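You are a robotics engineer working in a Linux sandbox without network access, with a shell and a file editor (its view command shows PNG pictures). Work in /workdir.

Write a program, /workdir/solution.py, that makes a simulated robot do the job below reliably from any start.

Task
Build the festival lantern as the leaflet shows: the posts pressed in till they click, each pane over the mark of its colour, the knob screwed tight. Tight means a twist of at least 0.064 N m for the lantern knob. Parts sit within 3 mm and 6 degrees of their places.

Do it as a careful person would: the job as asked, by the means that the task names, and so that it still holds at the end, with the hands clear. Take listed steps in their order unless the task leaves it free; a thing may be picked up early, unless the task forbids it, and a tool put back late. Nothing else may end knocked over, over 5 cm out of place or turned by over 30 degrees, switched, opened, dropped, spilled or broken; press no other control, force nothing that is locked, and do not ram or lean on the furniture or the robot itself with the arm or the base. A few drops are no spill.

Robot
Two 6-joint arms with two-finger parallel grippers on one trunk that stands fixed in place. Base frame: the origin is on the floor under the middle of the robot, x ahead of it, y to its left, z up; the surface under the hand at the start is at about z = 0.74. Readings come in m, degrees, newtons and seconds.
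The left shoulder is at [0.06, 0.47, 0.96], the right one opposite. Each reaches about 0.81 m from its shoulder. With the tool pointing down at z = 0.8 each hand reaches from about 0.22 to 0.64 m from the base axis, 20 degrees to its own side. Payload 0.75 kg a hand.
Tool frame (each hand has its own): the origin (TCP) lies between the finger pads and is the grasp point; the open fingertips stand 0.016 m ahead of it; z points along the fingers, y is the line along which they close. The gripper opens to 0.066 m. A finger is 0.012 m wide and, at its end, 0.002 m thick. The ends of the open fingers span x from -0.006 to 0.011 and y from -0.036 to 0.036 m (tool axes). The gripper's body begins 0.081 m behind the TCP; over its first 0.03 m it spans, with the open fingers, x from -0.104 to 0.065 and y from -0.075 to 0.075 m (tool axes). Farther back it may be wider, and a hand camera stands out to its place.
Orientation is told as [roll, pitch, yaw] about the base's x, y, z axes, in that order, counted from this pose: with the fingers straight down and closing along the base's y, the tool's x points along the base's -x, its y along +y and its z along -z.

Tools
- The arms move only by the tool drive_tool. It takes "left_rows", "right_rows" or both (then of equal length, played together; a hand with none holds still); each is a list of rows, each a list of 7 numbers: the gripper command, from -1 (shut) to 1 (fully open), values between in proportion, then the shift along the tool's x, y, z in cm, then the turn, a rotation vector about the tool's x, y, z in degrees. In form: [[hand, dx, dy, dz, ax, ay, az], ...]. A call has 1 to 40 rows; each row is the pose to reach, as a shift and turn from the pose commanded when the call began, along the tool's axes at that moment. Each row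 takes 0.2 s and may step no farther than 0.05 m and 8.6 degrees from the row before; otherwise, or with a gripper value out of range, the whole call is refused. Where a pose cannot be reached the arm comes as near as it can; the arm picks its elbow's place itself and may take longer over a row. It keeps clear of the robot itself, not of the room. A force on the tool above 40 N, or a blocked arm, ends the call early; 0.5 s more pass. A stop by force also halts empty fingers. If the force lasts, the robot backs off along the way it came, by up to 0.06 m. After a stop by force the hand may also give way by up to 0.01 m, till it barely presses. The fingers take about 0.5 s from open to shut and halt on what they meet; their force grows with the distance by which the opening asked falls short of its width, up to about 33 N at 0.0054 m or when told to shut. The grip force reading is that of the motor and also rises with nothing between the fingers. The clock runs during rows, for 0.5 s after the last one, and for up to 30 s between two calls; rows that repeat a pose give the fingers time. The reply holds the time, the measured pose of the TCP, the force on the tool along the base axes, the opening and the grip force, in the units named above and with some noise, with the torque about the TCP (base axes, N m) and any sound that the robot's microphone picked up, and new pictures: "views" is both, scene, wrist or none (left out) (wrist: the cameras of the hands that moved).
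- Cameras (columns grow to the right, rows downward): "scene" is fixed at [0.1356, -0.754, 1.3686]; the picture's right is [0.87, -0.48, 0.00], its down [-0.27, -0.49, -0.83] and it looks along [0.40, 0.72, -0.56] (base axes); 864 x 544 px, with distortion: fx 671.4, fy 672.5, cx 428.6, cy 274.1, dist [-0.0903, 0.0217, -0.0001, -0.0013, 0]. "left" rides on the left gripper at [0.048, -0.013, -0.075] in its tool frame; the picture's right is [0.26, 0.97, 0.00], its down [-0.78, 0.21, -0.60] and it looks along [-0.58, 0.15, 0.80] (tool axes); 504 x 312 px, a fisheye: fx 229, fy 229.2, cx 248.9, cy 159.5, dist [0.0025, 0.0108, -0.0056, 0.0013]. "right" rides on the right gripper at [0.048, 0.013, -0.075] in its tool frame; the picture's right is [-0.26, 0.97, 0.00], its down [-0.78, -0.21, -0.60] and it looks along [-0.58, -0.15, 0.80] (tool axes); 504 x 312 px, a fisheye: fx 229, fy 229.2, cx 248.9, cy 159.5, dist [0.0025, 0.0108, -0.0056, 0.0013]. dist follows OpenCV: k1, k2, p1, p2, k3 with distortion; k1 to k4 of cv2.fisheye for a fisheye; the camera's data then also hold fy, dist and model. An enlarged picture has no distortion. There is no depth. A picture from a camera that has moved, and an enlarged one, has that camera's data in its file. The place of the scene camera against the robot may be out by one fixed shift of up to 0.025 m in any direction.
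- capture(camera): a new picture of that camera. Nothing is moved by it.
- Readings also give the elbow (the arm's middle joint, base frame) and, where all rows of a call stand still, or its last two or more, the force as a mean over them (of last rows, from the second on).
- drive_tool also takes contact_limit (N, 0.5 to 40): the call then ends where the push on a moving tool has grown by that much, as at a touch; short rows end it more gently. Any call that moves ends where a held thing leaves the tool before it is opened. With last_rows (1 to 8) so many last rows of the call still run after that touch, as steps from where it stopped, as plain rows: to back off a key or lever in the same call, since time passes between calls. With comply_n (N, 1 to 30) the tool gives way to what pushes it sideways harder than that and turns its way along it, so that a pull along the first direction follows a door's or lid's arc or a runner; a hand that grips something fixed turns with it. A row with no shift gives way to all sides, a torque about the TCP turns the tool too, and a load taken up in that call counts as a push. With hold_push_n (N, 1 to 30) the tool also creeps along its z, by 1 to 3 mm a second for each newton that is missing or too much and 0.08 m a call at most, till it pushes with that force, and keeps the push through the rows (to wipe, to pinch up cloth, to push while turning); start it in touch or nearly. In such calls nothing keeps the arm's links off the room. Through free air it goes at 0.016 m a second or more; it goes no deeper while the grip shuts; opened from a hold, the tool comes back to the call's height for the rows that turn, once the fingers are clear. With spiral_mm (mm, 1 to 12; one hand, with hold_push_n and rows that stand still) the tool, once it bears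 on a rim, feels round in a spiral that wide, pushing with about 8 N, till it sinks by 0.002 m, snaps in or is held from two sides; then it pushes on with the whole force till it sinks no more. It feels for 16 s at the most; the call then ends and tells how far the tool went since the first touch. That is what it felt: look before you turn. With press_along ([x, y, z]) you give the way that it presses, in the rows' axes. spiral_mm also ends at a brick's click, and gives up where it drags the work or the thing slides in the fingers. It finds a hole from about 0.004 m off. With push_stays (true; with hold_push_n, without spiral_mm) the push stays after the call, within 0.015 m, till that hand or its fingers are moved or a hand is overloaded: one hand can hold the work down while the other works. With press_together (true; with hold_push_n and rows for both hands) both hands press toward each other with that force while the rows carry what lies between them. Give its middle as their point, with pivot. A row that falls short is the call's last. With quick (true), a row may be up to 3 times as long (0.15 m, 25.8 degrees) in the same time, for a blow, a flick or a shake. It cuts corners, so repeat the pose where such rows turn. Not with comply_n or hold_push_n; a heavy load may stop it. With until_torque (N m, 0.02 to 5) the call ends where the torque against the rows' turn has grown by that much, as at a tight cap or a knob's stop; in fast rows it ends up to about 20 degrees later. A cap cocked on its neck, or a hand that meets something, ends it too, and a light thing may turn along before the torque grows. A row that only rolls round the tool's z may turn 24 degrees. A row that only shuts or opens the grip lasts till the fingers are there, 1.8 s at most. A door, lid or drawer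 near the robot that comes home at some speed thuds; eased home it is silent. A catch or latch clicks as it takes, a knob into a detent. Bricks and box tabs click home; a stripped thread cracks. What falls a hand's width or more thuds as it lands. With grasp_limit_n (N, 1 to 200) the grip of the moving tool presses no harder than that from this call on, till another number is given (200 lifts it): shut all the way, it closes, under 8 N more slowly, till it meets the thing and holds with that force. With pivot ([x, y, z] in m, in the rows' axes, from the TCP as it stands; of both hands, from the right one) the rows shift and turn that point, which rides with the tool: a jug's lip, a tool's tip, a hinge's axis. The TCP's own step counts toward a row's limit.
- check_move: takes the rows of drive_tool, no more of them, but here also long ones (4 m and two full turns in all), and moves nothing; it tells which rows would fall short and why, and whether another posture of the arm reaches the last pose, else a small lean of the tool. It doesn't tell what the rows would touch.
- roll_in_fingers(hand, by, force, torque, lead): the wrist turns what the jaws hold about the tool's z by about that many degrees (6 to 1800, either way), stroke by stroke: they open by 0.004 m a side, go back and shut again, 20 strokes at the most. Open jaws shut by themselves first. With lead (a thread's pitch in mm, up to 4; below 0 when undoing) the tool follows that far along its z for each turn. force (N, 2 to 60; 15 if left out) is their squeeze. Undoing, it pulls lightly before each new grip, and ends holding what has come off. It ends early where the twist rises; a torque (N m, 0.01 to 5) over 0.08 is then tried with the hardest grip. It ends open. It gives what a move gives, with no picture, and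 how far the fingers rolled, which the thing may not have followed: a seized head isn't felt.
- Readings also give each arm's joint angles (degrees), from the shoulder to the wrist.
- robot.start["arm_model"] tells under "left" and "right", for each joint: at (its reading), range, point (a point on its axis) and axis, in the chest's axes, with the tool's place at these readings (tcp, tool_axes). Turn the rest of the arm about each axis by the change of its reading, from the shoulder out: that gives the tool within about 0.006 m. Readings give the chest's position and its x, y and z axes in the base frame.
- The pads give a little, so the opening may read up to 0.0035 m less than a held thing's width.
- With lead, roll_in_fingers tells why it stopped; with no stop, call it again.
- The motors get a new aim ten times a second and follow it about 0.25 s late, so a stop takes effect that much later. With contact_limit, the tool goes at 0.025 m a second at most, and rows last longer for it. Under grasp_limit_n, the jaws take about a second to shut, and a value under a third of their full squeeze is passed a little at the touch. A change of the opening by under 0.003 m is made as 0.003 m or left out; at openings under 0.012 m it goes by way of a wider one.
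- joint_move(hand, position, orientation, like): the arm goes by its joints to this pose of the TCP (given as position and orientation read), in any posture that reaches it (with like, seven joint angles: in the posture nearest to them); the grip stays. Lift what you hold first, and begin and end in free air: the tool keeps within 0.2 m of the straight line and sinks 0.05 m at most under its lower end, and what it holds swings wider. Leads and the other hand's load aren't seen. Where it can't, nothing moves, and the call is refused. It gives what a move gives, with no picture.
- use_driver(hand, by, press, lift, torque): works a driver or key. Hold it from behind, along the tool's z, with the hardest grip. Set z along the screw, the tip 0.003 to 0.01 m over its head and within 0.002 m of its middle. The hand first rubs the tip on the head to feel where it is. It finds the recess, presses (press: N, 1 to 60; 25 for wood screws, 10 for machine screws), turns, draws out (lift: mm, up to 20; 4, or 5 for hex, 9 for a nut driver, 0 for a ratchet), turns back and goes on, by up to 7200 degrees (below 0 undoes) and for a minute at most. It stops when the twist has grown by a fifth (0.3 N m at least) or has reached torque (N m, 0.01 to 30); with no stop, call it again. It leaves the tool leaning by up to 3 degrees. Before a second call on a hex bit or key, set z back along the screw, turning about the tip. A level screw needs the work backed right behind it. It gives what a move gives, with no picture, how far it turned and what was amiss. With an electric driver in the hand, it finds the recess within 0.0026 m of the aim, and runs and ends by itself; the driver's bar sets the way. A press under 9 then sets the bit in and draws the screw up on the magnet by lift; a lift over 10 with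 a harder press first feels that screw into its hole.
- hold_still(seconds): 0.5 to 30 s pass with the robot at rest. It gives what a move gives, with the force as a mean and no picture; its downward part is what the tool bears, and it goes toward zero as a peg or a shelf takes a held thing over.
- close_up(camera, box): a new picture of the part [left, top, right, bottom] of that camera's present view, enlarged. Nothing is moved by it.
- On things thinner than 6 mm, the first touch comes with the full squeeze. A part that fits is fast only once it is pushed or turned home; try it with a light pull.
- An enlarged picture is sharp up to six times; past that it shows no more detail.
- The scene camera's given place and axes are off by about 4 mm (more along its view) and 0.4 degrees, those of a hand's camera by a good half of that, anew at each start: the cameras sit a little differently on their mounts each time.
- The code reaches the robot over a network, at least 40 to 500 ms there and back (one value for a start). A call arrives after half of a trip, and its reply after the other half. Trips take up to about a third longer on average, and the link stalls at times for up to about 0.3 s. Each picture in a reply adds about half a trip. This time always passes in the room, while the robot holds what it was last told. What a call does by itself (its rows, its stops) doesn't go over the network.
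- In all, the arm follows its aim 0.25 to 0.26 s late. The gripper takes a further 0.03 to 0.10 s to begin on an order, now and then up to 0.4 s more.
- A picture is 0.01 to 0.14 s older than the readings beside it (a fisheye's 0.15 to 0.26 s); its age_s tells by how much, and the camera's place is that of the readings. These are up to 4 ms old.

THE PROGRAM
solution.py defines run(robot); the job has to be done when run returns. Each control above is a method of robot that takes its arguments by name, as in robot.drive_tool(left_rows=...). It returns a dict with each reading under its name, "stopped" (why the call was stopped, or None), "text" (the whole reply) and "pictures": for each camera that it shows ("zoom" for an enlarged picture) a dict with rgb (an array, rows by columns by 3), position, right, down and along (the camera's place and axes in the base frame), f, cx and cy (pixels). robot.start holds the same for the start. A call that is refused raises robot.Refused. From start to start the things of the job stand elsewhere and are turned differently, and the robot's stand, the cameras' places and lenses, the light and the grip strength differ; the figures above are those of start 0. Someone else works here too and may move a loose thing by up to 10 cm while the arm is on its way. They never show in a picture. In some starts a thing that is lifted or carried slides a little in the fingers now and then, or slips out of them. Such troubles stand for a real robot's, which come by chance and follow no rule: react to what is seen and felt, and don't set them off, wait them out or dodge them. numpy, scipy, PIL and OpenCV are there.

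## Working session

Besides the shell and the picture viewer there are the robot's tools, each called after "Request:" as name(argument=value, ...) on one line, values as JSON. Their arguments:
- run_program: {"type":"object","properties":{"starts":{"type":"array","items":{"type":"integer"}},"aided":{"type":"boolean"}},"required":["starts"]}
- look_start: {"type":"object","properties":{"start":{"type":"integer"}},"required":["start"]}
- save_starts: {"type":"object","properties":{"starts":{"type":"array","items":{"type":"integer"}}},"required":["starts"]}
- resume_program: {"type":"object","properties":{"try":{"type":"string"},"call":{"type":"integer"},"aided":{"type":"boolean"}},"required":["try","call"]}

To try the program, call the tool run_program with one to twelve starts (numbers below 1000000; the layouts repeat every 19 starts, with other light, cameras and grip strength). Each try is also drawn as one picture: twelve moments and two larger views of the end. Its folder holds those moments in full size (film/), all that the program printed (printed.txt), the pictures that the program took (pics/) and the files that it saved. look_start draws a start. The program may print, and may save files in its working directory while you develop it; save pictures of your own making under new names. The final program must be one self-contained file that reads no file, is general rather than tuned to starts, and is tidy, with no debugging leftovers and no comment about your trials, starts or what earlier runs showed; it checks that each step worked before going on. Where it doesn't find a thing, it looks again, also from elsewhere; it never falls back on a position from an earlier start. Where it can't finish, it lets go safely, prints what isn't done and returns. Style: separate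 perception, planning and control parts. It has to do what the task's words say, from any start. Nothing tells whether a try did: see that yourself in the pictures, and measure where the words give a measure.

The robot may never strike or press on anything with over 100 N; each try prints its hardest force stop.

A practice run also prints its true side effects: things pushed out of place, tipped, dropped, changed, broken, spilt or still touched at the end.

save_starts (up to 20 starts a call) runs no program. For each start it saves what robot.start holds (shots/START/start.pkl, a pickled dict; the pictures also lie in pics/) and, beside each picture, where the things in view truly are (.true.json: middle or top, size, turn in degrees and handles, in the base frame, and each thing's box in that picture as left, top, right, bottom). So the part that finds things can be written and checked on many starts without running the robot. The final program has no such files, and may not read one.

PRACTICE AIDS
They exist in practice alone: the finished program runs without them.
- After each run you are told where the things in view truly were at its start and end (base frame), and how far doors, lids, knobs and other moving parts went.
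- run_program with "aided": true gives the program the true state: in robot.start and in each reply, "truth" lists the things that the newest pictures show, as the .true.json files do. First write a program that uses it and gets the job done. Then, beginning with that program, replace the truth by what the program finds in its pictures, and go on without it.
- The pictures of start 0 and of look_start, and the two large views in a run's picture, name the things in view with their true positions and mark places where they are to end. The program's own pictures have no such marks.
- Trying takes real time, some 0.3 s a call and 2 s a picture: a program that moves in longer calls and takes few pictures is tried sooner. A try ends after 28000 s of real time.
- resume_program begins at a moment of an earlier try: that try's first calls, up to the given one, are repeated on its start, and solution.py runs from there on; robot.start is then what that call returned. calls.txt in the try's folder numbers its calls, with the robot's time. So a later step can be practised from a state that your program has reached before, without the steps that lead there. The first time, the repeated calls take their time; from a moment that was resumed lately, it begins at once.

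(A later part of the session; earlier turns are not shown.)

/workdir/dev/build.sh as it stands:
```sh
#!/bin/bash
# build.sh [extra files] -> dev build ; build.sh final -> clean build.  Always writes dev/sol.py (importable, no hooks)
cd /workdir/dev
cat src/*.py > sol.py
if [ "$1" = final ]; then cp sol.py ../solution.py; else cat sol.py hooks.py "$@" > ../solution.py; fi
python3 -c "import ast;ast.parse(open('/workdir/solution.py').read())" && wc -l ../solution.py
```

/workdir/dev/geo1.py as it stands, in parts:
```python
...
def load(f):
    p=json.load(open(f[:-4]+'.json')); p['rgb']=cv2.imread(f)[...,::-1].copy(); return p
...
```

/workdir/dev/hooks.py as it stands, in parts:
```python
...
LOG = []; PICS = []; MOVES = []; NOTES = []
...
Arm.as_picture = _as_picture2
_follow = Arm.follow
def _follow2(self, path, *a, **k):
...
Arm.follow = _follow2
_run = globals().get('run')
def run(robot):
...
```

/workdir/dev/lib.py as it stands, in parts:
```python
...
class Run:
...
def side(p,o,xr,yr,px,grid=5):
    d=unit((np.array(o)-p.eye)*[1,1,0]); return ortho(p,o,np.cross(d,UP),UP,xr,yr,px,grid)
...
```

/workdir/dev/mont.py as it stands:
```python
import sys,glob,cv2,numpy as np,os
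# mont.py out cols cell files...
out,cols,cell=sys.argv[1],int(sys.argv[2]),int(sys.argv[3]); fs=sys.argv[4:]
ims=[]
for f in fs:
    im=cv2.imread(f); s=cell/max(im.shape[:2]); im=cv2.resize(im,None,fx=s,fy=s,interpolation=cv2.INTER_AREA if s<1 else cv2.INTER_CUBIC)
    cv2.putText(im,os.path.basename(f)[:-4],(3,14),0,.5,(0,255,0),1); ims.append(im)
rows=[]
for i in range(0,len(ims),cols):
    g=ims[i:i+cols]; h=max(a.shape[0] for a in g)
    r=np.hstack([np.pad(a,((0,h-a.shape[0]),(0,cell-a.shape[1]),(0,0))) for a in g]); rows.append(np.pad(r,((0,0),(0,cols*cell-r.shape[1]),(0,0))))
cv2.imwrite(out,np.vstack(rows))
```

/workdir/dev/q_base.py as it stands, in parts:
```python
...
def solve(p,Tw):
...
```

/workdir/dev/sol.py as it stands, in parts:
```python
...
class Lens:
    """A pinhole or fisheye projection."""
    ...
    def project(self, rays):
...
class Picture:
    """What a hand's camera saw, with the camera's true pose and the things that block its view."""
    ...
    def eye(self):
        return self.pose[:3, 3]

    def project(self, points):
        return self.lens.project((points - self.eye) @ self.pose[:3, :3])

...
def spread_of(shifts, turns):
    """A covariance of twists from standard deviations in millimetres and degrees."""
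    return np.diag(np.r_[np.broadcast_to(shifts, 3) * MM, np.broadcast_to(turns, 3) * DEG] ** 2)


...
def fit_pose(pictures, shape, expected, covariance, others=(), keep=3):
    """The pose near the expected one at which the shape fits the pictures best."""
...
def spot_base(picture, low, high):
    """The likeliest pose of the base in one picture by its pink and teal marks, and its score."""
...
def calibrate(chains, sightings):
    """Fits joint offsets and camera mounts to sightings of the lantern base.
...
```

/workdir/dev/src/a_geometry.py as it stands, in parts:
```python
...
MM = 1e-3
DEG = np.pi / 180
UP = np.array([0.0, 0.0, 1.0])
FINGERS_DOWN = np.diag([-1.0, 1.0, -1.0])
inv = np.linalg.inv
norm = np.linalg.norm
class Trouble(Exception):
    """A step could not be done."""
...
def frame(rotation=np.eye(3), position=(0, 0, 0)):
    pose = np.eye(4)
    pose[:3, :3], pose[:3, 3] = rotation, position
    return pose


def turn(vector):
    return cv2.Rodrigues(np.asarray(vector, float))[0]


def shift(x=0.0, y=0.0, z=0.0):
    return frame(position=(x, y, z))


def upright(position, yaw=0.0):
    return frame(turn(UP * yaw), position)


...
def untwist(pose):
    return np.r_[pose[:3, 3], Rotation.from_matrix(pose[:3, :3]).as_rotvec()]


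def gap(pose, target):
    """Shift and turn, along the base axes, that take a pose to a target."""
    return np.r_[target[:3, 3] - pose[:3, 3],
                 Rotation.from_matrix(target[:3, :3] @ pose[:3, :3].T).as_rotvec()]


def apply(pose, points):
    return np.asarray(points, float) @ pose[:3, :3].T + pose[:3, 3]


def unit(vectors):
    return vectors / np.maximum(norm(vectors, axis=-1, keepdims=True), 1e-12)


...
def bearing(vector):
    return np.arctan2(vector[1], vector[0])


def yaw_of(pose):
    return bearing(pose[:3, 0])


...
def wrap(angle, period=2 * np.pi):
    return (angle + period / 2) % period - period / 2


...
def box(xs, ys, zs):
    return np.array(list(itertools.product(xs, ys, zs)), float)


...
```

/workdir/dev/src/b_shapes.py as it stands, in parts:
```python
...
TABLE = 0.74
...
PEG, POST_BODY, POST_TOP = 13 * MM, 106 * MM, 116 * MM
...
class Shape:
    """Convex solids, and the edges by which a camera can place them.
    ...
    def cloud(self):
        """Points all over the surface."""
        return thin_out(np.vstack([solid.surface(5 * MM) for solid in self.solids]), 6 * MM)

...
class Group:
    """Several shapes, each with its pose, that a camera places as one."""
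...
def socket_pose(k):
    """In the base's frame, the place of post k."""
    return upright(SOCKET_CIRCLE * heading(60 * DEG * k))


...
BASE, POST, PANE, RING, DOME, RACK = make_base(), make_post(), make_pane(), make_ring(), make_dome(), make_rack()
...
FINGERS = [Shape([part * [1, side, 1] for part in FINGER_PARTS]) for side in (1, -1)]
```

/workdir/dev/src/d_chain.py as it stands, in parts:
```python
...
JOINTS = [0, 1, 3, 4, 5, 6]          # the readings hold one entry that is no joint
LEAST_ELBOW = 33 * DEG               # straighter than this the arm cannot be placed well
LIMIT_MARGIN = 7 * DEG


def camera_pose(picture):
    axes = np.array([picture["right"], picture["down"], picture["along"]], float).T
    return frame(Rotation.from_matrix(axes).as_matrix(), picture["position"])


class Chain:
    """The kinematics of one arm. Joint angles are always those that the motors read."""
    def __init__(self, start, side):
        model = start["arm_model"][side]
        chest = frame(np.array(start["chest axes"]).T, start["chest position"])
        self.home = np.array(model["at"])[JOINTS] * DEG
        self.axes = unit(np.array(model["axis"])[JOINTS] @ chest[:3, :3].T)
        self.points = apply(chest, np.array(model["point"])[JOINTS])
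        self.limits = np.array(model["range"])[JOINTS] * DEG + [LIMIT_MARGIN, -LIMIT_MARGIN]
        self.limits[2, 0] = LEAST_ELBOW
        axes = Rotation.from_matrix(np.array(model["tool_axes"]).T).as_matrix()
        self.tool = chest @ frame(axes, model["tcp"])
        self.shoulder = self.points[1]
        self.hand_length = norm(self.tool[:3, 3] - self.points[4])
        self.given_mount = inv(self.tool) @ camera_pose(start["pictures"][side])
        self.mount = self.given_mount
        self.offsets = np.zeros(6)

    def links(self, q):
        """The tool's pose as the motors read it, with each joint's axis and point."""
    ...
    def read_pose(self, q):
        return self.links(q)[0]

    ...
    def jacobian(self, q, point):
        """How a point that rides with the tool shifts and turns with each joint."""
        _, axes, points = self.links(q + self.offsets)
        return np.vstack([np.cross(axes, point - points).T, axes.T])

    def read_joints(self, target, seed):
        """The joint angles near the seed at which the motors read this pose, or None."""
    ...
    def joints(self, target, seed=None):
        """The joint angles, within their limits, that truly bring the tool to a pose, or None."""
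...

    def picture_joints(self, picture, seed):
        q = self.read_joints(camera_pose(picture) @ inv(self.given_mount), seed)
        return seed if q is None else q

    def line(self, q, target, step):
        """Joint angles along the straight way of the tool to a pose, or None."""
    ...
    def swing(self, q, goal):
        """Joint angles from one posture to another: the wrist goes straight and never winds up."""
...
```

View /workdir/tmp/a.png

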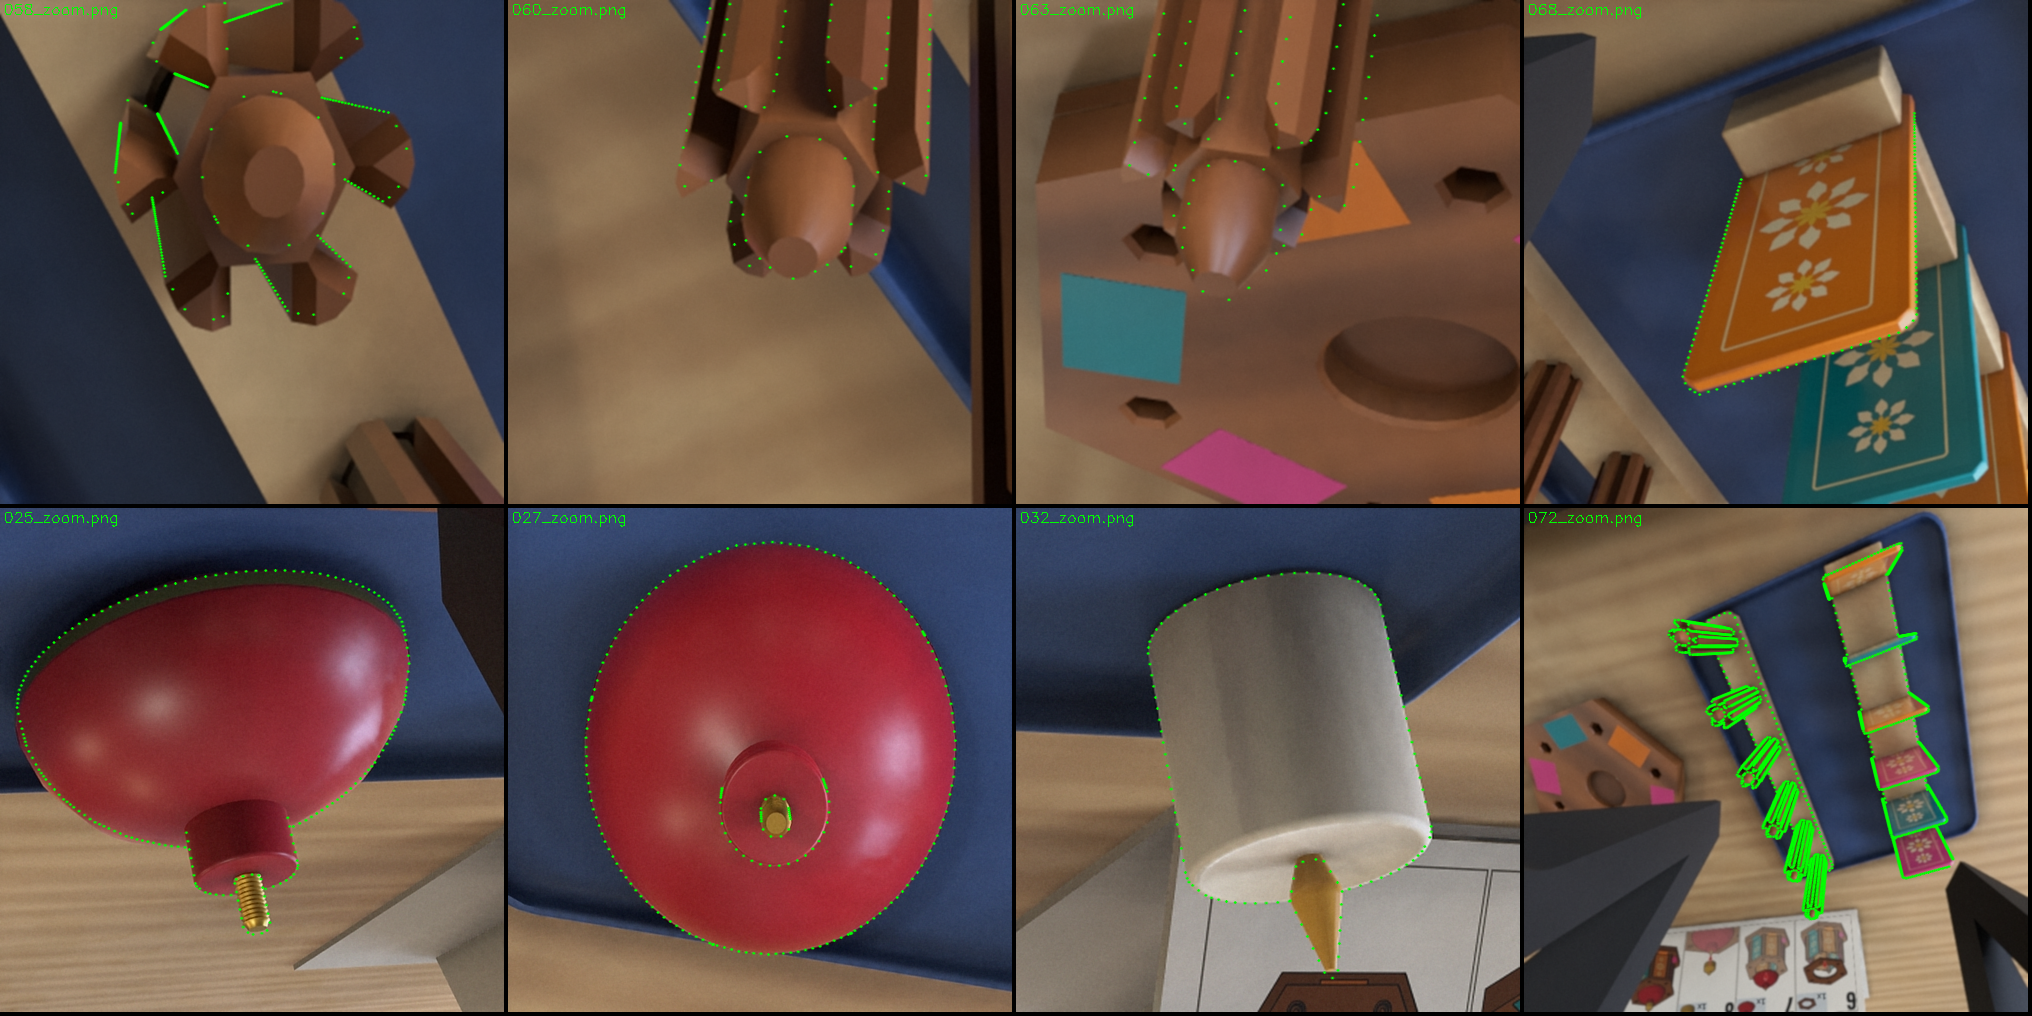

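```bash
cd /workdir/dev && wc -l src/*.py && ls && python3 - <<'E'
import pickle
d=pickle.load(open('../runs/006_start1/log.pkl','rb'))
for n,k,r in d['log']:
    if n=='drive_tool': print(list(r.keys())); print(r['text'][:900]); break
E
```

```text
  166 src/a_geometry.py
  168 src/b_shapes.py
  269 src/c_vision.py
  160 src/d_chain.py
  133 src/f_arm.py
  896 total
an1.py
an2.py
an3.py
an4.py
an5.py
an6.py
base_exp.py
build.sh
e1.py
e2.py
e3.py
geo1.py
hooks.py
kin.py
lib.py
m1.py
m2.py
m3.py
m4.py
mont.py
plot.py
q_base.py
sol.py
src
t_base.py
t_fing.py
x1.py
x_common.py
['stopped', 'text', 't', 'left_position', 'left_orientation', 'left_force', 'left_mean force', 'left_ft_torque', 'left_gripper_width', 'left_grasp_force', 'left_joint angles', 'left_elbow', 'right_position', 'right_orientation', 'right_force', 'right_mean force', 'right_ft_torque', 'right_gripper_width', 'right_grasp_force', 'right_joint angles', 'right_elbow', "left joints allow a turn about the tool's z of", 'chest position', 'chest axes', 'truth', 'pictures']
t: 3.0
left_position: [0.3125, 0.3451, 1.0962]
left_orientation: [0.5, 1.3, -0.1]
left_force: [2.1, -0.9, 0.3]
left_mean force: [1.4, -0.69, 0.55]
left_ft_torque: [-0.03, -0.02, -0.04]
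left_gripper_width: 0.0659
left_grasp_force: 0.1
left_joint angles: [26.2, -13.5, 0.0, 97.7, 0.2, 97.3, 26.1]
left_elbow: [0.0488, 0.4751, 1.266]
right_position: [0.3503, -0.0121, 0.961]
right_orientation: [-2.0, 1.3, 0.2]
right_force: [-4.2, -7.1, -0.6]
right_mean force: [-4.21, -6.16, -1.91]
right_ft_torque: [0.07, -0.06, 0.03]
right_gripper_width: 0.0659
right_grasp_force: 0.0
right_joint angles: [57.6, 44.1, 0.0, 40.9, 0.0, 97.4, 57.3]
right_elbow: [0.195, -0.2579, 1.1339]
left joints allow a turn about the tool's z of: [200.0, -140.0]
chest position: [-0.0002, 0.0003, 0.96]
chest axes: [[1.0, 0.0, 0.0], [0.0, 1.0, 0.0], [0.0, 0.0, 1.0]]
```

```bash
cd /workdir/dev && python3 - <<'E'
p='src/d_chain.py'; s=open(p).read()
s=s.replace('''LIMIT_MARGIN = 7 * DEG
''','''LEAST_WRIST = 14 * DEG               # and straighter than this the wrist winds up
LIMIT_MARGIN = 7 * DEG


def tool_rotation(yaw, tilt=0.0, lean=0.0):
    """Fingers down and turned by yaw; tilt swings them away from the camera, lean to the side."""
    return turn(UP * yaw) @ turn([0, -tilt, 0]) @ turn([lean, 0, 0]) @ FINGERS_DOWN
''')
s=s.replace('''        self.limits[2, 0] = LEAST_ELBOW
''','''        self.limits[[2, 4], 0] = LEAST_ELBOW, LEAST_WRIST
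''')
s=s.replace('''    def picture_joints(self, picture, seed):
        q = self.read_joints(camera_pose(picture) @ inv(self.given_mount), seed)
        return seed if q is None else q
''','''    def sharpen(self, q, read_pose, turn_error):
        """Joint angles that are known only roughly, made exact by the pose that was read with them."""
        pose, axes, points = self.links(q)
        weights = 1 / np.r_[[0.05 * MM] * 3, [turn_error] * 3]
        jac = np.vstack([np.cross(axes, pose[:3, 3] - points).T, axes.T]) * weights[:, None]
        return q + np.linalg.solve(jac.T @ jac + np.eye(6) / (0.05 * DEG) ** 2, jac.T @ (gap(pose, read_pose) * weights))

    def nudge(self, q, target, tip, fixed, give=0.15 * MM):
        """Joint angles near q that bring the tip, a point of the tool, to where the target pose has it.

        The fixed joints stay as they are; the tool's tilt and, by give, the tip's height make up for that.
        """
        weights = 1 / np.r_[0.1 * MM, 0.1 * MM, give, 1 * DEG, 1 * DEG, 0.5 * DEG]
        free = np.setdiff1d(np.arange(6), fixed)
        q = q.copy()
        for _ in range(2):
            pose = self.pose(q)
            error = np.r_[apply(target, tip) - apply(pose, tip), gap(pose, target)[3:]] * weights
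            jac = self.jacobian(q, apply(pose, tip))[:, free] * weights[:, None]
            q[free] += np.linalg.solve(jac.T @ jac + np.eye(len(free)) / (3 * DEG) ** 2, jac.T @ error)
        return q
''')
open(p,'w').write(s)
E
cat > src/e_world.py <<'E'
class Thing:
    """A shape at a pose. It rides with its holder: another thing, an arm or nothing."""

    def __init__(self, kind, shape, pose, holder=None):
        self.kind, self.shape, self.local, self.holder = kind, shape, pose, holder

    @property
    def pose(self):
        return self.local if self.holder is None else self.holder.pose @ self.local

    @property
    def position(self):
        return self.pose[:3, 3]

    def put(self, pose, holder=None):
        self.holder, self.local = holder, pose if holder is None else inv(holder.pose) @ pose


class World:
    """All things whose places are known."""

    def __init__(self):
        self.things = [Thing("robot", ROBOT_PLATE, np.eye(4))]

    def add(self, kind, shape, pose, holder=None):
        self.things.append(Thing(kind, shape, pose, holder))
        return self.things[-1]

    def on(self, holder, kind=None):
        return [thing for thing in self.things if thing.holder is holder and kind in (None, thing.kind)]

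    def scenery(self, without=()):
        return [(thing.shape, thing.pose) for thing in self.things if thing not in without]


class Clearance:
    """Tells how far a hand and its load stay from the table and from the things not ignored."""

    def __init__(self, world, opening, load=None, ignore=()):
        """load is a shape with its pose in the tool's frame."""
        self.cloud = np.vstack([apply(pose, shape.cloud) for shape, pose in world.scenery(ignore)])
        parts = [(solid, shift(y=side * opening / 2)) for finger, side in zip(FINGERS, (1, -1)) for solid in finger.solids]
        parts += [(solid, np.eye(4)) for solid in HAND.solids]
        if load:
            parts.append((load[0].hull, load[1]))
        self.planes = [solid.planes @ inv(pose) for solid, pose in parts]
        corners = [apply(pose, solid.corners) for solid, pose in parts]
        self.bounds = [(c.min(0) - 0.03, c.max(0) + 0.03) for c in corners]
        self.corners = np.vstack(corners)

    def __call__(self, tool):
        corners = apply(tool, self.corners)
        room = min(corners[:, 2].min() - TABLE, 0.03)
        near = self.cloud[self.cloud[:, 2] > corners[:, 2].min() - 0.03]
        local = apply(inv(tool), near[norm(near - tool[:3, 3], axis=1) < 0.3])
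        for planes, (low, high) in zip(self.planes, self.bounds):
            points = local[np.all((local > low) & (local < high), axis=1)]
            if len(points):
                room = min(room, (points @ planes[:, :3].T + planes[:, 3]).max(1).min())
        return room


ROUTE_MARGIN = 0.018


def plan_route(chain, clearance, q, goal):
    """Joint angles along a way between two postures that keeps clear of everything, or None."""
    ends = [chain.pose(q), chain.pose(goal)]
    rooms = [clearance(end) for end in ends]

    def free_leg(a, b):
        path = chain.swing(a, b)
        for before, after in zip([a] + path, path):
            for pose in (chain.pose((before + after) / 2), chain.pose(after)):
                need = min(room - 2 * MM + 0.25 * norm(pose[:3, 3] - end[:3, 3]) for end, room in zip(ends, rooms))
                if clearance(pose) < min(need, ROUTE_MARGIN):
                    return None
        return path

    def through(vias):
        stops, path = [q, *vias, goal], []
        for a, b in zip(stops, stops[1:]):
            leg = None if b is None else free_leg(a, b)
            if leg is None:
                return None
            path += leg + leg[-1:]
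        return path

    def raised(seed, z):
        pose = chain.pose(seed)
        pose[2, 3] = max(pose[2, 3], z)
        inward = unit((chain.shoulder - pose[:3, 3]) * [1, 1, 0])
        options = (chain.joints(frame(position=inward * back) @ pose, seed) for back in np.arange(0, 0.13, 0.01))
        return next((option for option in options if option is not None), None)

    def proposals():
        yield []
        for z in np.arange(min(end[2, 3] for end in ends) + 0.03, 1.13, 0.025):
            yield [raised(end, z) for end, pose in zip((q, goal), ends) if pose[2, 3] < z]
        random = np.random.default_rng(0)
        for _ in range(150):
            seeds = [q + (goal - q) * share for share in np.sort(random.random(random.integers(1, 3)))]
            yield [chain.joints(frame(position=random.normal((0, 0, 0.05), 0.06)) @ chain.pose(seed), seed)
                   for seed in seeds]

    return next((path for path in map(through, proposals()) if path), None)


def view_posture(chain, target, distance, roll=0.0, tilt=0.0, lean=0.0, off=20 * DEG):
    """Joint angles at which the camera sees a point from a distance, so far off the tool's axis, or None."""
    rotation = tool_rotation(bearing(target - chain.shoulder) + roll, tilt, lean)
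    sight = chain.mount[:3, 3] * [1, 0, 1] + distance * np.array([-np.sin(off), 0, np.cos(off)])
    return chain.joints(frame(rotation, target - rotation @ sight))


E
cat > src/f_arm.py <<'E'
# ======================================================================================
# Control
# ======================================================================================

FULL_OPENING = 0.066
STIFFNESS = np.array([250.0, 320.0, 180.0, 60.0, 135.0, 60.0])     # N m for each radian
SHOULDER, ELBOW = 1, 2


class Arm:
    """Drives one arm in joint space, making up for the sag and the friction of its joints."""

    def __init__(self, robot, side):
        self.robot, self.side = robot, side
        self.chain = Chain(robot.start, side)
        self.lens = Lens(robot.start["pictures"][side])
        sag = np.array([0.0, 1.1, 0.45, 0.0, 0.0, 0.0]) * DEG
        play = np.array([0.12, 0.7, 0.4, 0.25, 0.3, 0.2]) * DEG
        self.lag = np.array([sag - play, sag + play])     # angle less command, when turning up and down
        self.grip = 1.0
        self.absorb(robot.start)
        self.aim = self.q.copy()
        self.commanded = self.chain.read_pose(self.q)

    def absorb(self, reply):
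        """Takes over the readings of a reply."""
        def reading(name):
            return np.array(reply[f"{self.side}_{name}"], float)

        rotation = Rotation.from_euler("xyz", reading("orientation"), degrees=True).as_matrix() @ FINGERS_DOWN
        self.measured = frame(rotation, reading("position"))
        self.q = self.chain.sharpen(reading("joint angles")[JOINTS] * DEG, self.measured, 0.03 * DEG)
        self.opening = float(reading("gripper_width"))
        self.reply = reply

    @property
    def pose(self):
        return self.chain.pose(self.q)

    def anchor(self):
        """Rises a little by a joint move, after which the commanded pose is known exactly."""
        target = shift(z=0.015) @ self.measured
        angles = Rotation.from_matrix(target[:3, :3] @ FINGERS_DOWN).as_euler("xyz", degrees=True)
        like = self.reply[f"{self.side}_joint angles"]
        self.absorb(self.robot.joint_move(hand=self.side, position=target[:3, 3].tolist(),
                                          orientation=angles.tolist(), like=like))
        self.recommand(target)

    def recommand(self, pose):
        self.commanded = pose
        aim = self.chain.read_joints(pose, self.q)
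        self.aim = self.q.copy() if aim is None else aim

    def drive(self, aims, **options):
        """Plays commanded joint angles as rows. Returns why the arm was stopped, or None."""
        steps, last = [], self.aim
        for aim in aims:
            move = gap(self.chain.read_pose(last), self.chain.read_pose(aim))
            count = int(np.ceil(max(norm(move[:3]) / 0.045, norm(move[3:]) / (7.8 * DEG), 1)))
            steps += [last + (aim - last) * (i + 1) / count for i in range(count)]
            last = aim
        while steps:
            poses, rows = [self.chain.read_pose(aim) for aim in steps[:40]], []
            for pose in poses:
                row = untwist(inv(self.commanded) @ pose)
                if norm(row[3:]) > 165 * DEG:
                    break
                rows.append([self.grip, *(row[:3] * 100).tolist(), *(row[3:] / DEG).tolist()])
            reply = self.robot.drive_tool(**{f"{self.side}_rows": rows}, **options)
            self.absorb(reply)
            short = [text for name, text in reply.items() if "out of reach" in name]
            if reply["stopped"] or short:
                self.recommand(self.measured)
                return reply["stopped"] or short[0]
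            self.commanded, self.aim, steps = poses[len(rows) - 1], steps[len(rows) - 1], steps[len(rows):]
        return None

    def travel(self, path):
        """Goes briskly along a path of joint angles, to within a few millimetres."""
        return self.drive([q - self.lag.mean(0) for q in path])

    def creep(self, path, free=True, extra=0.0):
        """Goes slowly along a path, each command leading its joint by the lag that was last seen.

        free tells that nothing is touched on the way; extra is added to the commands by the end.
        """
        aims, aim, turned, sense = [], self.aim, self.q, np.zeros(6)
        for i, q in enumerate(path):
            moving = np.abs(q - turned) > 0.03 * DEG
            sense, turned = np.where(moving, np.sign(q - turned), sense), np.where(moving, q, turned)
            aim = np.select([sense > 0, sense < 0], q - self.lag, aim)
            aims.append(aim + extra * (i + 1) / len(path))
        stopped = self.drive(aims + aims[-1:])
        if free and not stopped:
            miss = np.clip(self.q - path[-1], -0.5 * DEG, 0.5 * DEG)
            self.lag += miss * np.array([sense > 0, sense < 0]) * np.where(miss * sense < 0, 0.8, 0.5)
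        return stopped

    def slide(self, target, step=5 * MM, **options):
        """Creeps straight to a pose."""
        path = self.chain.line(self.q, target, step)
        if path is None:
            raise Trouble(f"the {self.side} hand cannot reach on")
        return self.creep(path, **options)

    def settle(self, target, tip, tolerance=0.5 * MM, tries=6):
        """Brings the tip over its place at the target pose by the joints that move most finely."""
        for _ in range(tries):
            if norm((apply(target, tip) - apply(self.pose, tip))[:2]) < tolerance:
                break
            self.creep([self.chain.nudge(self.q, target, tip, [SHOULDER, ELBOW], give=0.05)])

    def dip(self, target, tip, step=2 * MM, **options):
        """Creeps a short way to a pose with the elbow at rest, since the elbow moves in jerks."""
        start, path = apply(self.pose, tip), [self.q]
        way = apply(target, tip) - start
        count = int(norm(way) / step) + 1
        for left in np.arange(count - 1, -1, -1) / count:
            path.append(self.chain.nudge(path[-1], shift(z=-way[2] * left) @ target, tip, [ELBOW]))
        return self.creep(path[1:], **options)

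    def push_aims(self, force, tip):
        """What has to be added to the commands for the tip to press down with a force."""
        return self.chain.jacobian(self.q, apply(self.pose, tip))[2] * -force / STIFFNESS

    def set_opening(self, opening):
        self.grip = float(np.clip(2 * opening / FULL_OPENING - 1, -1, 1))

    def move_fingers(self, opening, **options):
        self.set_opening(opening)
        return self.drive([self.aim] * 2, **options)

    def fingers(self, pose=None, opening=None):
        """The two fingers as shapes with their poses."""
        pose = self.pose if pose is None else pose
        half = (self.opening if opening is None else opening) / 2
        return [(FINGERS[0], pose @ shift(y=half)), (FINGERS[1], pose @ shift(y=-half))]

    def as_picture(self, data):
        self.q = self.chain.sharpen(self.q, camera_pose(data) @ inv(self.chain.given_mount), 0.005 * DEG)
        picture = Picture(data, self.pose @ self.chain.mount, self.fingers())
        picture.q, picture.tool = self.q, self.pose
        return picture

    def capture(self):
        return self.as_picture(self.robot.capture(camera=self.side)["pictures"][self.side])

    def close_up(self, points, border=4):
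        """An enlarged picture of the part of the view in which these points lie."""
        pixels = self.lens.project(apply(inv(self.pose @ self.chain.mount), points))
        low = np.clip(pixels.min(0) - border, 0, self.lens.size - 30)
        high = np.clip(pixels.max(0) + border, low + 30, self.lens.size)
        reply = self.robot.close_up(camera=self.side, box=[int(v) for v in (*low, *high)])
        return self.as_picture(reply["pictures"]["zoom"])


E
python3 - <<'E'
p='/workdir/dev/src/b_shapes.py'; s=open(p).read()
s=s.rstrip('\n')+'''
HAND = Shape([box((-45, 45), (-75, 75), (-81, -200)) * MM, box((-104, 65), (-40, 40), (-85, -130)) * MM,
              box((32, 66), (-30, 30), (-68, -95)) * MM])
ROBOT_PLATE = Shape([box((0.13, 0.175), (-0.6, 0.6), (0.82, 0.855))])


'''
open(p,'w').write(s)
p='/workdir/dev/hooks.py'; s=open(p).read()
a=s.index('_follow = Arm.follow'); b=s.index("_run = globals()")
s=s[:a]+'''_creep = Arm.creep
def _creep2(self, path, *a, **k):
    q0 = self.q.copy(); lag = self.lag.copy(); aim0 = self.aim.copy(); r = _creep(self, path, *a, **k)
    MOVES.append(dict(side=self.side, q0=q0, aim0=aim0, path=np.array(path), q=self.q.copy(), aim=self.aim.copy(), lag=lag, stopped=r, call=len(LOG) - 1, k=k, a=a))
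    return r
Arm.creep = _creep2
'''+s[b:]
open(p,'w').write(s)
E
./build.sh; cat > m5.py <<'E'
# choose calibration views: predicted errors at working poses
from lib import *
r=Run('006_start1'); c=r.arms['right'].chain; c.offsets=np.zeros(6); c.mount=c.given_mount
def camJ(q):
    T=c.pose(q)@c.mount; J=c.jacobian(q,np.zeros(3))   # twist about world origin
    R=T[:3,:3]; M=np.zeros((6,6)); M[:3,:3]=R; M[3:,3:]=R; M[:3,3:]=np.cross(T[:3,3],R.T).T
    return np.c_[J,M]
def at(J,p): return np.vstack([J[:3]+np.cross(J[3:].T,p).T,J[3:]])
def info(q,b):
    J=at(camJ(q),b); B=np.zeros((6,4)); B[0,0]=B[1,1]=B[2,2]=B[5,3]=-1
    A=np.c_[J,B]/np.r_[[.25*MM]*3,[.1*DEG]*3][:,None]; return A.T@A
prior=np.diag(1/np.r_[[1.5*DEG]*6,[2*MM]*3,[.25*DEG]*3,1,1,2*MM,1]**2)
def crit(I,b):
    C=inv(I)[:12,:12]; out=[]
    for p,yaw,tilt in [((.4,-.3,.8),0,20),((.55,-.3,.8),60,20),((.3,-.05,.87),120,0),((.3,-.05,.87),-20,10),((.3,-.3,.8),-60,0)]:
        q=c.joints(frame(tool_rotation(yaw*DEG,tilt*DEG),p)); 
        if q is None: continue
        q2=c.joints(shift(z=.06)@c.pose(q),q)
        if q2 is None: continue
        Jt=np.c_[c.jacobian(q,np.array(p)),np.zeros((6,6))]; Jc=at(camJ(q2),np.array(p))
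        out.append([np.sqrt(np.trace((Jt-Jc)[:3]@C@(Jt-Jc)[:3].T))*1e3,np.sqrt(np.trace(Jt[3:5]@C@Jt[3:5].T))/DEG,np.sqrt(Jc[2]@C@Jc[2])*1e3])
    return np.mean(out,0)
bases=[np.array(b) for b in [(.367,.059,.762),(.30,-.05,.762),(.35,-.17,.762),(.45,.05,.762)]]
def post(v,b):
    for d in np.arange(v[0],.5,.03):
        q=view_posture(c,b,d,*np.array(v[1:])*DEG)
        if q is not None and c.pose(q)[2,3]>.93: return q
cands=[(d,roll,tilt,lean,off) for d in (.24,.36) for roll in (-80,-40,0,40,80) for tilt in (-15,0,25) for lean in (-25,0,25) for off in (18,32)]
infos=[[None if (q:=post(v,b)) is None else info(q,b) for b in bases] for v in cands]
cur=[prior.copy() for b in bases]
for k in range(8):
    sc=[sum(np.linalg.slogdet(cur[i]+(0 if I[i] is None else I[i]))[1] for i in range(4)) for I in infos]; j=int(np.argmax(sc))
    cur=[cur[i]+(0 if infos[j][i] is None else infos[j][i]) for i in range(4)]
    print(cands[j],[int(x is not None) for x in infos[j]],[crit(cur[i],bases[i]) for i in range(4)])
E
python3 m5.py
```

```text
1102 ../solution.py
(0.36, 0, 0, -25, 32) [1, 1, 1, 1] [array([3.68, 0.73, 2.11]), array([3.67, 0.74, 2.56]), array([3.67, 0.74, 3.13]), array([3.68, 0.72, 2.1 ])]
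(0.24, 80, 25, -25, 32) [1, 1, 1, 1] [array([2.4 , 0.12, 1.69]), array([2.53, 0.12, 1.92]), array([2.58, 0.12, 1.99]), array([2.36, 0.12, 1.6 ])]
(0.24, -80, -15, 25, 18) [1, 1, 1, 1] [array([1.04, 0.09, 1.37]), array([1.21, 0.09, 1.51]), array([1.28, 0.09, 1.57]), array([0.97, 0.09, 1.31])]
(0.24, 40, 25, -25, 18) [1, 1, 1, 1] [array([0.64, 0.08, 0.88]), array([0.62, 0.08, 0.87]), array([0.62, 0.08, 0.8 ]), array([0.66, 0.08, 0.89])]
(0.24, -80, 25, 25, 32) [1, 1, 1, 1] [array([0.57, 0.07, 0.73]), array([0.57, 0.07, 0.74]), array([0.57, 0.07, 0.68]), array([0.57, 0.07, 0.73])]
(0.36, 0, 25, 25, 32) [1, 1, 1, 1] [array([0.55, 0.07, 0.68]), array([0.55, 0.06, 0.68]), array([0.54, 0.06, 0.61]), array([0.55, 0.07, 0.67])]
(0.24, 80, -15, -25, 18) [1, 1, 1, 1] [array([0.5 , 0.06, 0.63]), array([0.5 , 0.06, 0.64]), array([0.49, 0.06, 0.58]), array([0.49, 0.06, 0.63])]
(0.36, 0, 25, -25, 32) [1, 1, 1, 1] [array([0.49, 0.06, 0.61]), array([0.5 , 0.06, 0.61]), array([0.48, 0.06, 0.55]), array([0.48, 0.06, 0.6 ])]
```

```bash
cd /workdir/dev && python3 - <<'E'
p='src/e_world.py'; s=open(p).read()
s=s.replace('''        self.things = [Thing("robot", ROBOT_PLATE, np.eye(4))]
''','''        self.things = [Thing("robot", ROBOT_PLATE, np.eye(4))]
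        self.floor = TABLE + 0.145       # the hands stay above all that may stand there, till it has been seen
''')
s=s.replace('''        self.corners = np.vstack(corners)
''','''        self.corners, self.floor = np.vstack(corners), world.floor
''').replace("min(corners[:, 2].min() - TABLE, 0.03)","min(corners[:, 2].min() - self.floor, 0.03)")
open(p,'w').write(s)
E
cat > x_common.py <<'E'

W = World()
def xgo(arm, q, load=None, ignore=()):
    path = plan_route(arm.chain, Clearance(W, .066 if load is None else arm.opening, load, ignore), arm.q, q)
    if path is None: raise Trouble('no route')
    s = arm.travel(path)
    if s: print('stopped', s)

def xpark(arm):
    s = 1 if arm.side == 'left' else -1
    xgo(arm, arm.chain.joints(frame(tool_rotation(s * 10 * DEG), (0.36, s * 0.52, 1.04))))

def truth(name):
    return [t for t in list(ROBOT.truth) + TRUTH if name in t['name']]

def sight(arm, T, cov, key=0):
    p = arm.close_up(apply(T, BASE.corners), 8)
    f = fit_pose([p], BASE, T, cov)
    return (arm.side, p.q, inv(p.pose) @ f.pose, key), f

VIEWS = [(.27, 0, 10, 0, 22), (.36, 0, 0, -25, 32), (.24, 40, 25, -25, 18), (.24, 80, 25, -25, 32), (.24, -80, 25, 25, 32), (.24, -80, -15, 25, 18)]
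def xcalibrate(arm, chains, sightings, T=None, key=0):
    p = arm.capture()
    if T is None:
        T, s = spot_base(p, (.15, -.4), (.7, .4))
        T = fit_pose([p], BASE, T, spread_of((3, 3, 10), (3, 3, 3))).pose
    n = 0
    for v in VIEWS:
        qs = (view_posture(arm.chain, T[:3, 3], d, *np.array(v[1:]) * DEG) for d in np.arange(v[0], .5, .03))
        q = next((q for q in qs if q is not None and arm.chain.pose(q)[2, 3] > .93), None)
        if q is None: print('skip', v); continue
        xgo(arm, q)
        if n < 2:
            p = arm.capture(); T1, s = spot_base(p, T[:2, 3] - .12, T[:2, 3] + .12)
            if abs(wrap(yaw_of(T1) - yaw_of(T))) > np.pi / 2: T1 = T1 @ upright((0, 0, 0), np.pi)
            T1 = fit_pose([p], BASE, T1, spread_of((3, 3, 10), (3, 3, 3))).pose
        else: T1 = T
        s, f = sight(arm, T1, spread_of(2, 1) if n < 2 else spread_of(4, 1.5), key)
        g = gap(T, f.pose); n += 1
        print(arm.side[0], 'share %.2f' % f.share, (g[:3] * 1e3).round(1), (g[3:] / DEG).round(2))
        if f.share > .5:
            sightings.append(s); T = calibrate(chains, sightings)[key]
    return T

def zoom(arm, target, size, d, roll, tilt, off=25, lean=0):
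    target = np.array(target)
    q = view_posture(arm.chain, target, d, roll * DEG, tilt * DEG, lean * DEG, off * DEG)
    if q is None: print('no view', target, d, roll, tilt); return
    xgo(arm, q); p = arm.close_up(target + box(*[(-size, size)] * 3) * .62, 0); NOTES.append((p.index, target)); return p

def odd(arm):
    return {k: v for k, v in arm.reply.items() if not k.startswith(('left', 'right', 'chest', 'text', 'truth', 'pictures')) and v is not None}
E
cat > x2.py <<'E'
def experiment(robot):
    global TRUTH
    TRUTH = list(robot.truth)
    L, R = Arm(robot, 'left'), Arm(robot, 'right')
    chains = {'left': L.chain, 'right': R.chain}; S = []
    L.anchor(); R.anchor()
    xpark(L)
    T = xcalibrate(R, chains, S)
    for tgt in [(.33, -.25), (.52, -.25), (.45, -.48)]:
        xgo(R, view_posture(R.chain, np.array([*tgt, TABLE]), .36, 0, 0, 0, 20 * DEG)); R.capture(); TRUTH += robot.truth
    W.floor = TABLE
    k = truth('knob')[0]; print(k)
    zoom(R, k['centre'], .025, .2, 0, 30, 38); zoom(R, k['centre'], .025, .2, 0, 0, 10)
    # drag the base
    goal = upright(T[:3, 3] + [-.06, -.06, 0], yaw_of(T) + 60 * DEG)
    k = int(np.argmin([abs(wrap(yaw_of(T) + (60 * k - 60) * DEG - 0 * DEG)) for k in range(6)]))
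    G = upright((0, 0, 0), (60 * k - 60) * DEG) @ frame(tool_rotation(0), (0, -.0481, .009))
    xgo(R, R.chain.joints(shift(z=.04) @ T @ G)); R.slide(shift(z=.012) @ T @ G); R.settle(T @ G, np.zeros(3)); R.slide(T @ G); R.capture()
    R.move_fingers(0); print('grip', R.opening, R.reply['right_grasp_force'])
    n = 14; path = [R.q]
    for i in range(1, n + 1):
        B = upright(T[:3, 3] + (goal[:3, 3] - T[:3, 3]) * i / n, yaw_of(T) + 60 * DEG * i / n); path.append(R.chain.joints(B @ G, path[-1]))
    print('drag', R.creep(path[1:], free=False), gap(goal @ G, R.pose) * [1e3, 1e3, 1e3, 57, 57, 57], R.reply['right_mean force'])
    R.move_fingers(.066); R.slide(shift(z=.04) @ R.pose, 10 * MM)
    xgo(R, view_posture(R.chain, goal[:3, 3], .25)); s, f = sight(R, goal, spread_of((4, 4, 1), (.5, .5, 3)), 1); S.append(s); T = calibrate(chains, S)[1]
    print('dragged', f.share, gap(goal, T) * [1e3, 1e3, 1e3, 57, 57, 57])
    W.floor = TABLE + .145; xpark(R)
    T = xcalibrate(L, chains, S, T, 1); W.floor = TABLE
    NOTES.append(('S', S)); NOTES.append(('cal', {s: (c.offsets, c.mount) for s, c in chains.items()}))
    posts = sorted(t['centre'] for t in TRUTH[:16] if 'post' in t['name']); yaw = (truth('post')[0]['yaw'] + 90) * DEG
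    rack = W.add('rack', RACK, upright((*posts[0][:2], TABLE), yaw))
    for k in range(6): W.add('post', POST, upright((.046 * k, 0, .019), 30 * DEG), rack); W.add('pane', PANE, upright((.046 * k, .12, .004), 90 * DEG), rack)
    base = W.add('base', BASE, T)
    GR = Group([(RACK, np.eye(4))] + [(t.shape, t.local) for t in W.on(rack)])
    xgo(L, view_posture(L.chain, apply(rack.pose, (.115, .06, .05)), .36, 0, 0, 0, 15 * DEG)); p = L.close_up(apply(rack.pose, GR.corners))
    f = fit_pose([p], GR, rack.pose, spread_of((5, 5, 1), (.3, .3, 1.5))); print('rack', f.share, gap(rack.pose, f.pose) * 1e3); rack.put(f.pose)
    for i, post in enumerate(W.on(rack, 'post')[:2]):
        G = frame(tool_rotation(-30 * DEG, 15 * DEG), (0, 0, .092)); L.set_opening(.04)
        if i == 0: G = frame(tool_rotation(-90 * DEG, 10 * DEG), (0, 0, .092))
        xgo(L, L.chain.joints(post.pose @ G @ shift(z=-.06)))
        p = L.close_up(apply(post.pose, POST.corners), 8); f = fit_pose([p], POST, post.pose, spread_of((1.5, 1.5, .5), (.5, .5, 3)), W.scenery([post]))
        print('post', round(f.share, 2), gap(post.pose, f.pose) * [1e3, 1e3, 1e3, 57, 57, 57]); post.put(f.pose, rack)
        L.slide(post.pose @ G); L.settle(post.pose @ G, np.zeros(3), 1 * MM); L.move_fingers(0); post.put(post.pose, L); print('grip', L.opening, L.reply['left_grasp_force'])
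        L.slide(shift(z=.035) @ L.pose, free=False)
        load = (POST, post.local)
        if i == 0:
            xgo(L, L.chain.joints(frame(tool_rotation(0), (.33, .12, 1.04))), load, [post])
            for pt, size in [(apply(post.pose, (0, 0, -.002)), .02), (L.pose[:3, 3] + [0, 0, .03], .1)]:
                Rt = tool_rotation(75 * DEG, 45 * DEG); q = R.chain.joints(frame(Rt, pt - Rt @ (R.chain.mount[:3, 3] + .26 * np.array([-np.sin(.6), 0, np.cos(.6)]))))
                if q is None: print('no side view'); continue
                xgo(R, q); R.close_up(pt + box(*[(-size, size)] * 3) * .62, 0); NOTES.append(('held', L.pose, L.opening, post.pose))
            xgo(L, L.chain.joints(frame(tool_rotation(-100 * DEG), (.33, .12, 1.04))), load, [post]); R.close_up(pt + box(*[(-size, size)] * 3) * .62, 0); NOTES.append(('held', L.pose, L.opening, post.pose))
            R.close_up(L.pose[:3, 3] + box(*[(-.03, .03)] * 3) * .62, 0)
            xpark(R)
        order = np.argsort([-norm(apply(base.pose @ socket_pose(k), np.zeros(3)) - L.chain.shoulder) for k in range(6)])
        k = order[2 + i]; az = bearing(base.position - L.chain.shoulder)
        m = int(np.argmin([abs(wrap(bearing((base.pose @ upright((0, 0, 0), m * 60 * DEG) @ inv(post.local))[:3, 1]) - np.pi / 2 - az)) for m in range(6)]))
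        seat = socket_pose(k) @ upright((0, 0, 0), m * 60 * DEG)
        def tool(h): return shift(z=h) @ base.pose @ seat @ inv(post.local)
        xgo(L, L.chain.joints(tool(.04)), load, [post])
        for h in (.022, .017):
            L.slide(tool(h), 3 * MM)
            p = L.close_up(apply(base.pose, BASE.corners), 4); f = fit_pose([p], BASE, base.pose, spread_of(1.5, .5), W.scenery([base])); print('base', round(f.share, 2), gap(base.pose, f.pose) * [1e3, 1e3, 1e3, 57, 57, 57]); base.put(f.pose)
            p = L.close_up(apply(post.pose, POST.corners), 4); f = fit_pose([p], POST, post.pose, spread_of((2, 2, 1), (1.5, 1.5, 3))); print('held', round(f.share, 2), gap(post.pose, f.pose) * [1e3, 1e3, 1e3, 57, 57, 57]); post.put(f.pose, L)
        tip = apply(post.local, (0, 0, -PEG))
        def err(): return ((apply(L.pose, tip) - apply(tool(0), tip)) * 1e3).round(1)
        print('before', err()); n = len(MOVES); L.settle(tool(.017), tip); print('settled', err(), len(MOVES) - n)
        L.close_up(apply(post.pose, box((-.015, .015), (-.015, .015), (-.02, .01))))
        L.dip(tool(.007), tip, free=False); print('dip', err(), odd(L))
        L.dip(tool(0), tip, free=False); print('dip', err(), odd(L), L.reply['left_mean force'])
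        a0 = L.aim.copy()
        for F in (10, 20, 30):
            d = a0 + L.push_aims(F, tip); L.drive([L.aim + (d - L.aim) * s for s in (.3, .6, 1, 1)]); print(F, err(), odd(L), L.reply['left_mean force'])
            if 'click' in L.reply['text'] or L.reply['stopped']: break
        L.drive([L.q - L.lag.mean(0)] * 2); L.move_fingers(.036); post.put(seat, None); post.holder = base
        L.slide(L.pose @ shift(z=-.06), 10 * MM); L.close_up(apply(post.pose, POST.corners), 8)
E
./build.sh x_common.py x2.py
```

```text
1231 ../solution.py
```

Request:
run_program(starts=[1], aided=true)

```text
start 1: the program ran to its end; ended at 53 s after 25 calls; force stops 0; side effects: none; picture: runs/007_start1/film.png
truly, at the start (base frame, m): lantern base middle [0.367, 0.059, 0.751], turned 34.0 degrees; electric candle middle [0.48, -0.152, 0.773], turned 18.0 degrees; pink lantern pane middle [0.398, 0.374, 0.796], turned -84.0 degrees; orange lantern pane middle [0.261, 0.36, 0.796], turned -84.0 degrees; teal lantern pane middle [0.444, 0.378, 0.796], turned -84.0 degrees; pink lantern pane middle [0.49, 0.383, 0.796], turned -84.0 degrees; orange lantern pane middle [0.352, 0.369, 0.796], turned -84.0 degrees; teal lantern pane middle [0.307, 0.364, 0.796], turned -84.0 degrees; lantern crown ring middle [0.312, -0.24, 0.757], turned -90.0 degrees; lantern dome middle [0.457, -0.282, 0.777], turned 27.0 degrees; lantern post middle [0.273, 0.241, 0.81], turned -84.0 degrees; lantern post middle [0.318, 0.245, 0.81], turned -84.0 degrees; lantern post middle [0.364, 0.25, 0.81], turned -84.0 degrees; lantern post middle [0.41, 0.254, 0.81], turned -84.0 degrees; lantern post middle [0.456, 0.259, 0.81], turned -84.0 degrees; lantern post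 middle [0.501, 0.263, 0.81], turned -84.0 degrees
truly, at the end (base frame, m): lantern base middle [0.367, 0.059, 0.751], turned 34.0 degrees; electric candle middle [0.48, -0.152, 0.773], turned 18.0 degrees; pink lantern pane middle [0.398, 0.374, 0.796], turned -84.0 degrees; orange lantern pane middle [0.261, 0.36, 0.796], turned -84.0 degrees; teal lantern pane middle [0.444, 0.378, 0.796], turned -84.0 degrees; pink lantern pane middle [0.49, 0.383, 0.796], turned -84.0 degrees; orange lantern pane middle [0.352, 0.369, 0.796], turned -84.0 degrees; teal lantern pane middle [0.307, 0.364, 0.796], turned -84.0 degrees; lantern crown ring middle [0.312, -0.24, 0.757], turned -90.0 degrees; lantern dome middle [0.457, -0.282, 0.777], turned 27.0 degrees; lantern post middle [0.273, 0.241, 0.81], turned -84.0 degrees; lantern post middle [0.318, 0.245, 0.81], turned -84.0 degrees; lantern post middle [0.364, 0.25, 0.81], turned -84.0 degrees; lantern post middle [0.41, 0.254, 0.81], turned -84.0 degrees; lantern post middle [0.456, 0.259, 0.81], turned -84.0 degrees; lantern post middle [0.501, 0.263, 0.81], turned -84.0 degrees
r share 0.97 [-2.1 -0.6 -2. ] [-0.38 -0.4   0.73]
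r share 0.97 [-1.5  0.9 -1.3] [ 0.    0.24 -0.2 ]
r share 0.95 [ 1.  -1.1 -0.9] [-0.03 -0.01  0.03]
r share 0.87 [-1.1 -2.4 -0.6] [-0.09  0.01  0.17]
r share 0.94 [-0.9 -0.  -0.2] [-0.02  0.23 -0.08]
r share 0.97 [-0.2  0.1 -0.3] [-0.09  0.09  0.01]
Traceback (most recent call last):
  File "solution.py", line 1098, in run
    (globals().get('experiment') or _run)(robot)
    ~~~~~~~~~~~~~~~~~~~~~~~~~~~~~~~~~~~~~^^^^^^^
  File "solution.py", line 1167, in experiment
    k = truth('knob')[0]; print(k)
        ~~~~~~~~~~~~~^^^
IndexError: list index out of range
Traceback (most recent call last):
  File "solution.py", line 1098, in run
    (globals().get('experiment') or _run)(robot)
    ~~~~~~~~~~~~~~~~~~~~~~~~~~~~~~~~~~~~~^^^^^^^
  File "solution.py", line 1167, in experiment
    k = truth('knob')[0]; print(k)
        ~~~~~~~~~~~~~^^^
IndexError: list index out of range

real 93 s {'joint_move': 2, 'drive_tool': 72, 'capture': 7, 'close_up': 8} pics 12 cpu 4
```

```bash
cd /workdir/runs/007_start1/pics; python3 /workdir/dev/mont.py /workdir/tmp/a.png 3 660 $(ls *right.png | tail -3); grep -l -i knob /workdir/shots/*/pics/*.true.json | head; grep -h -i -A12 knob /workdir/shots/*/pics/*.true.json | head -c 700
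```

```text
(no output)
```

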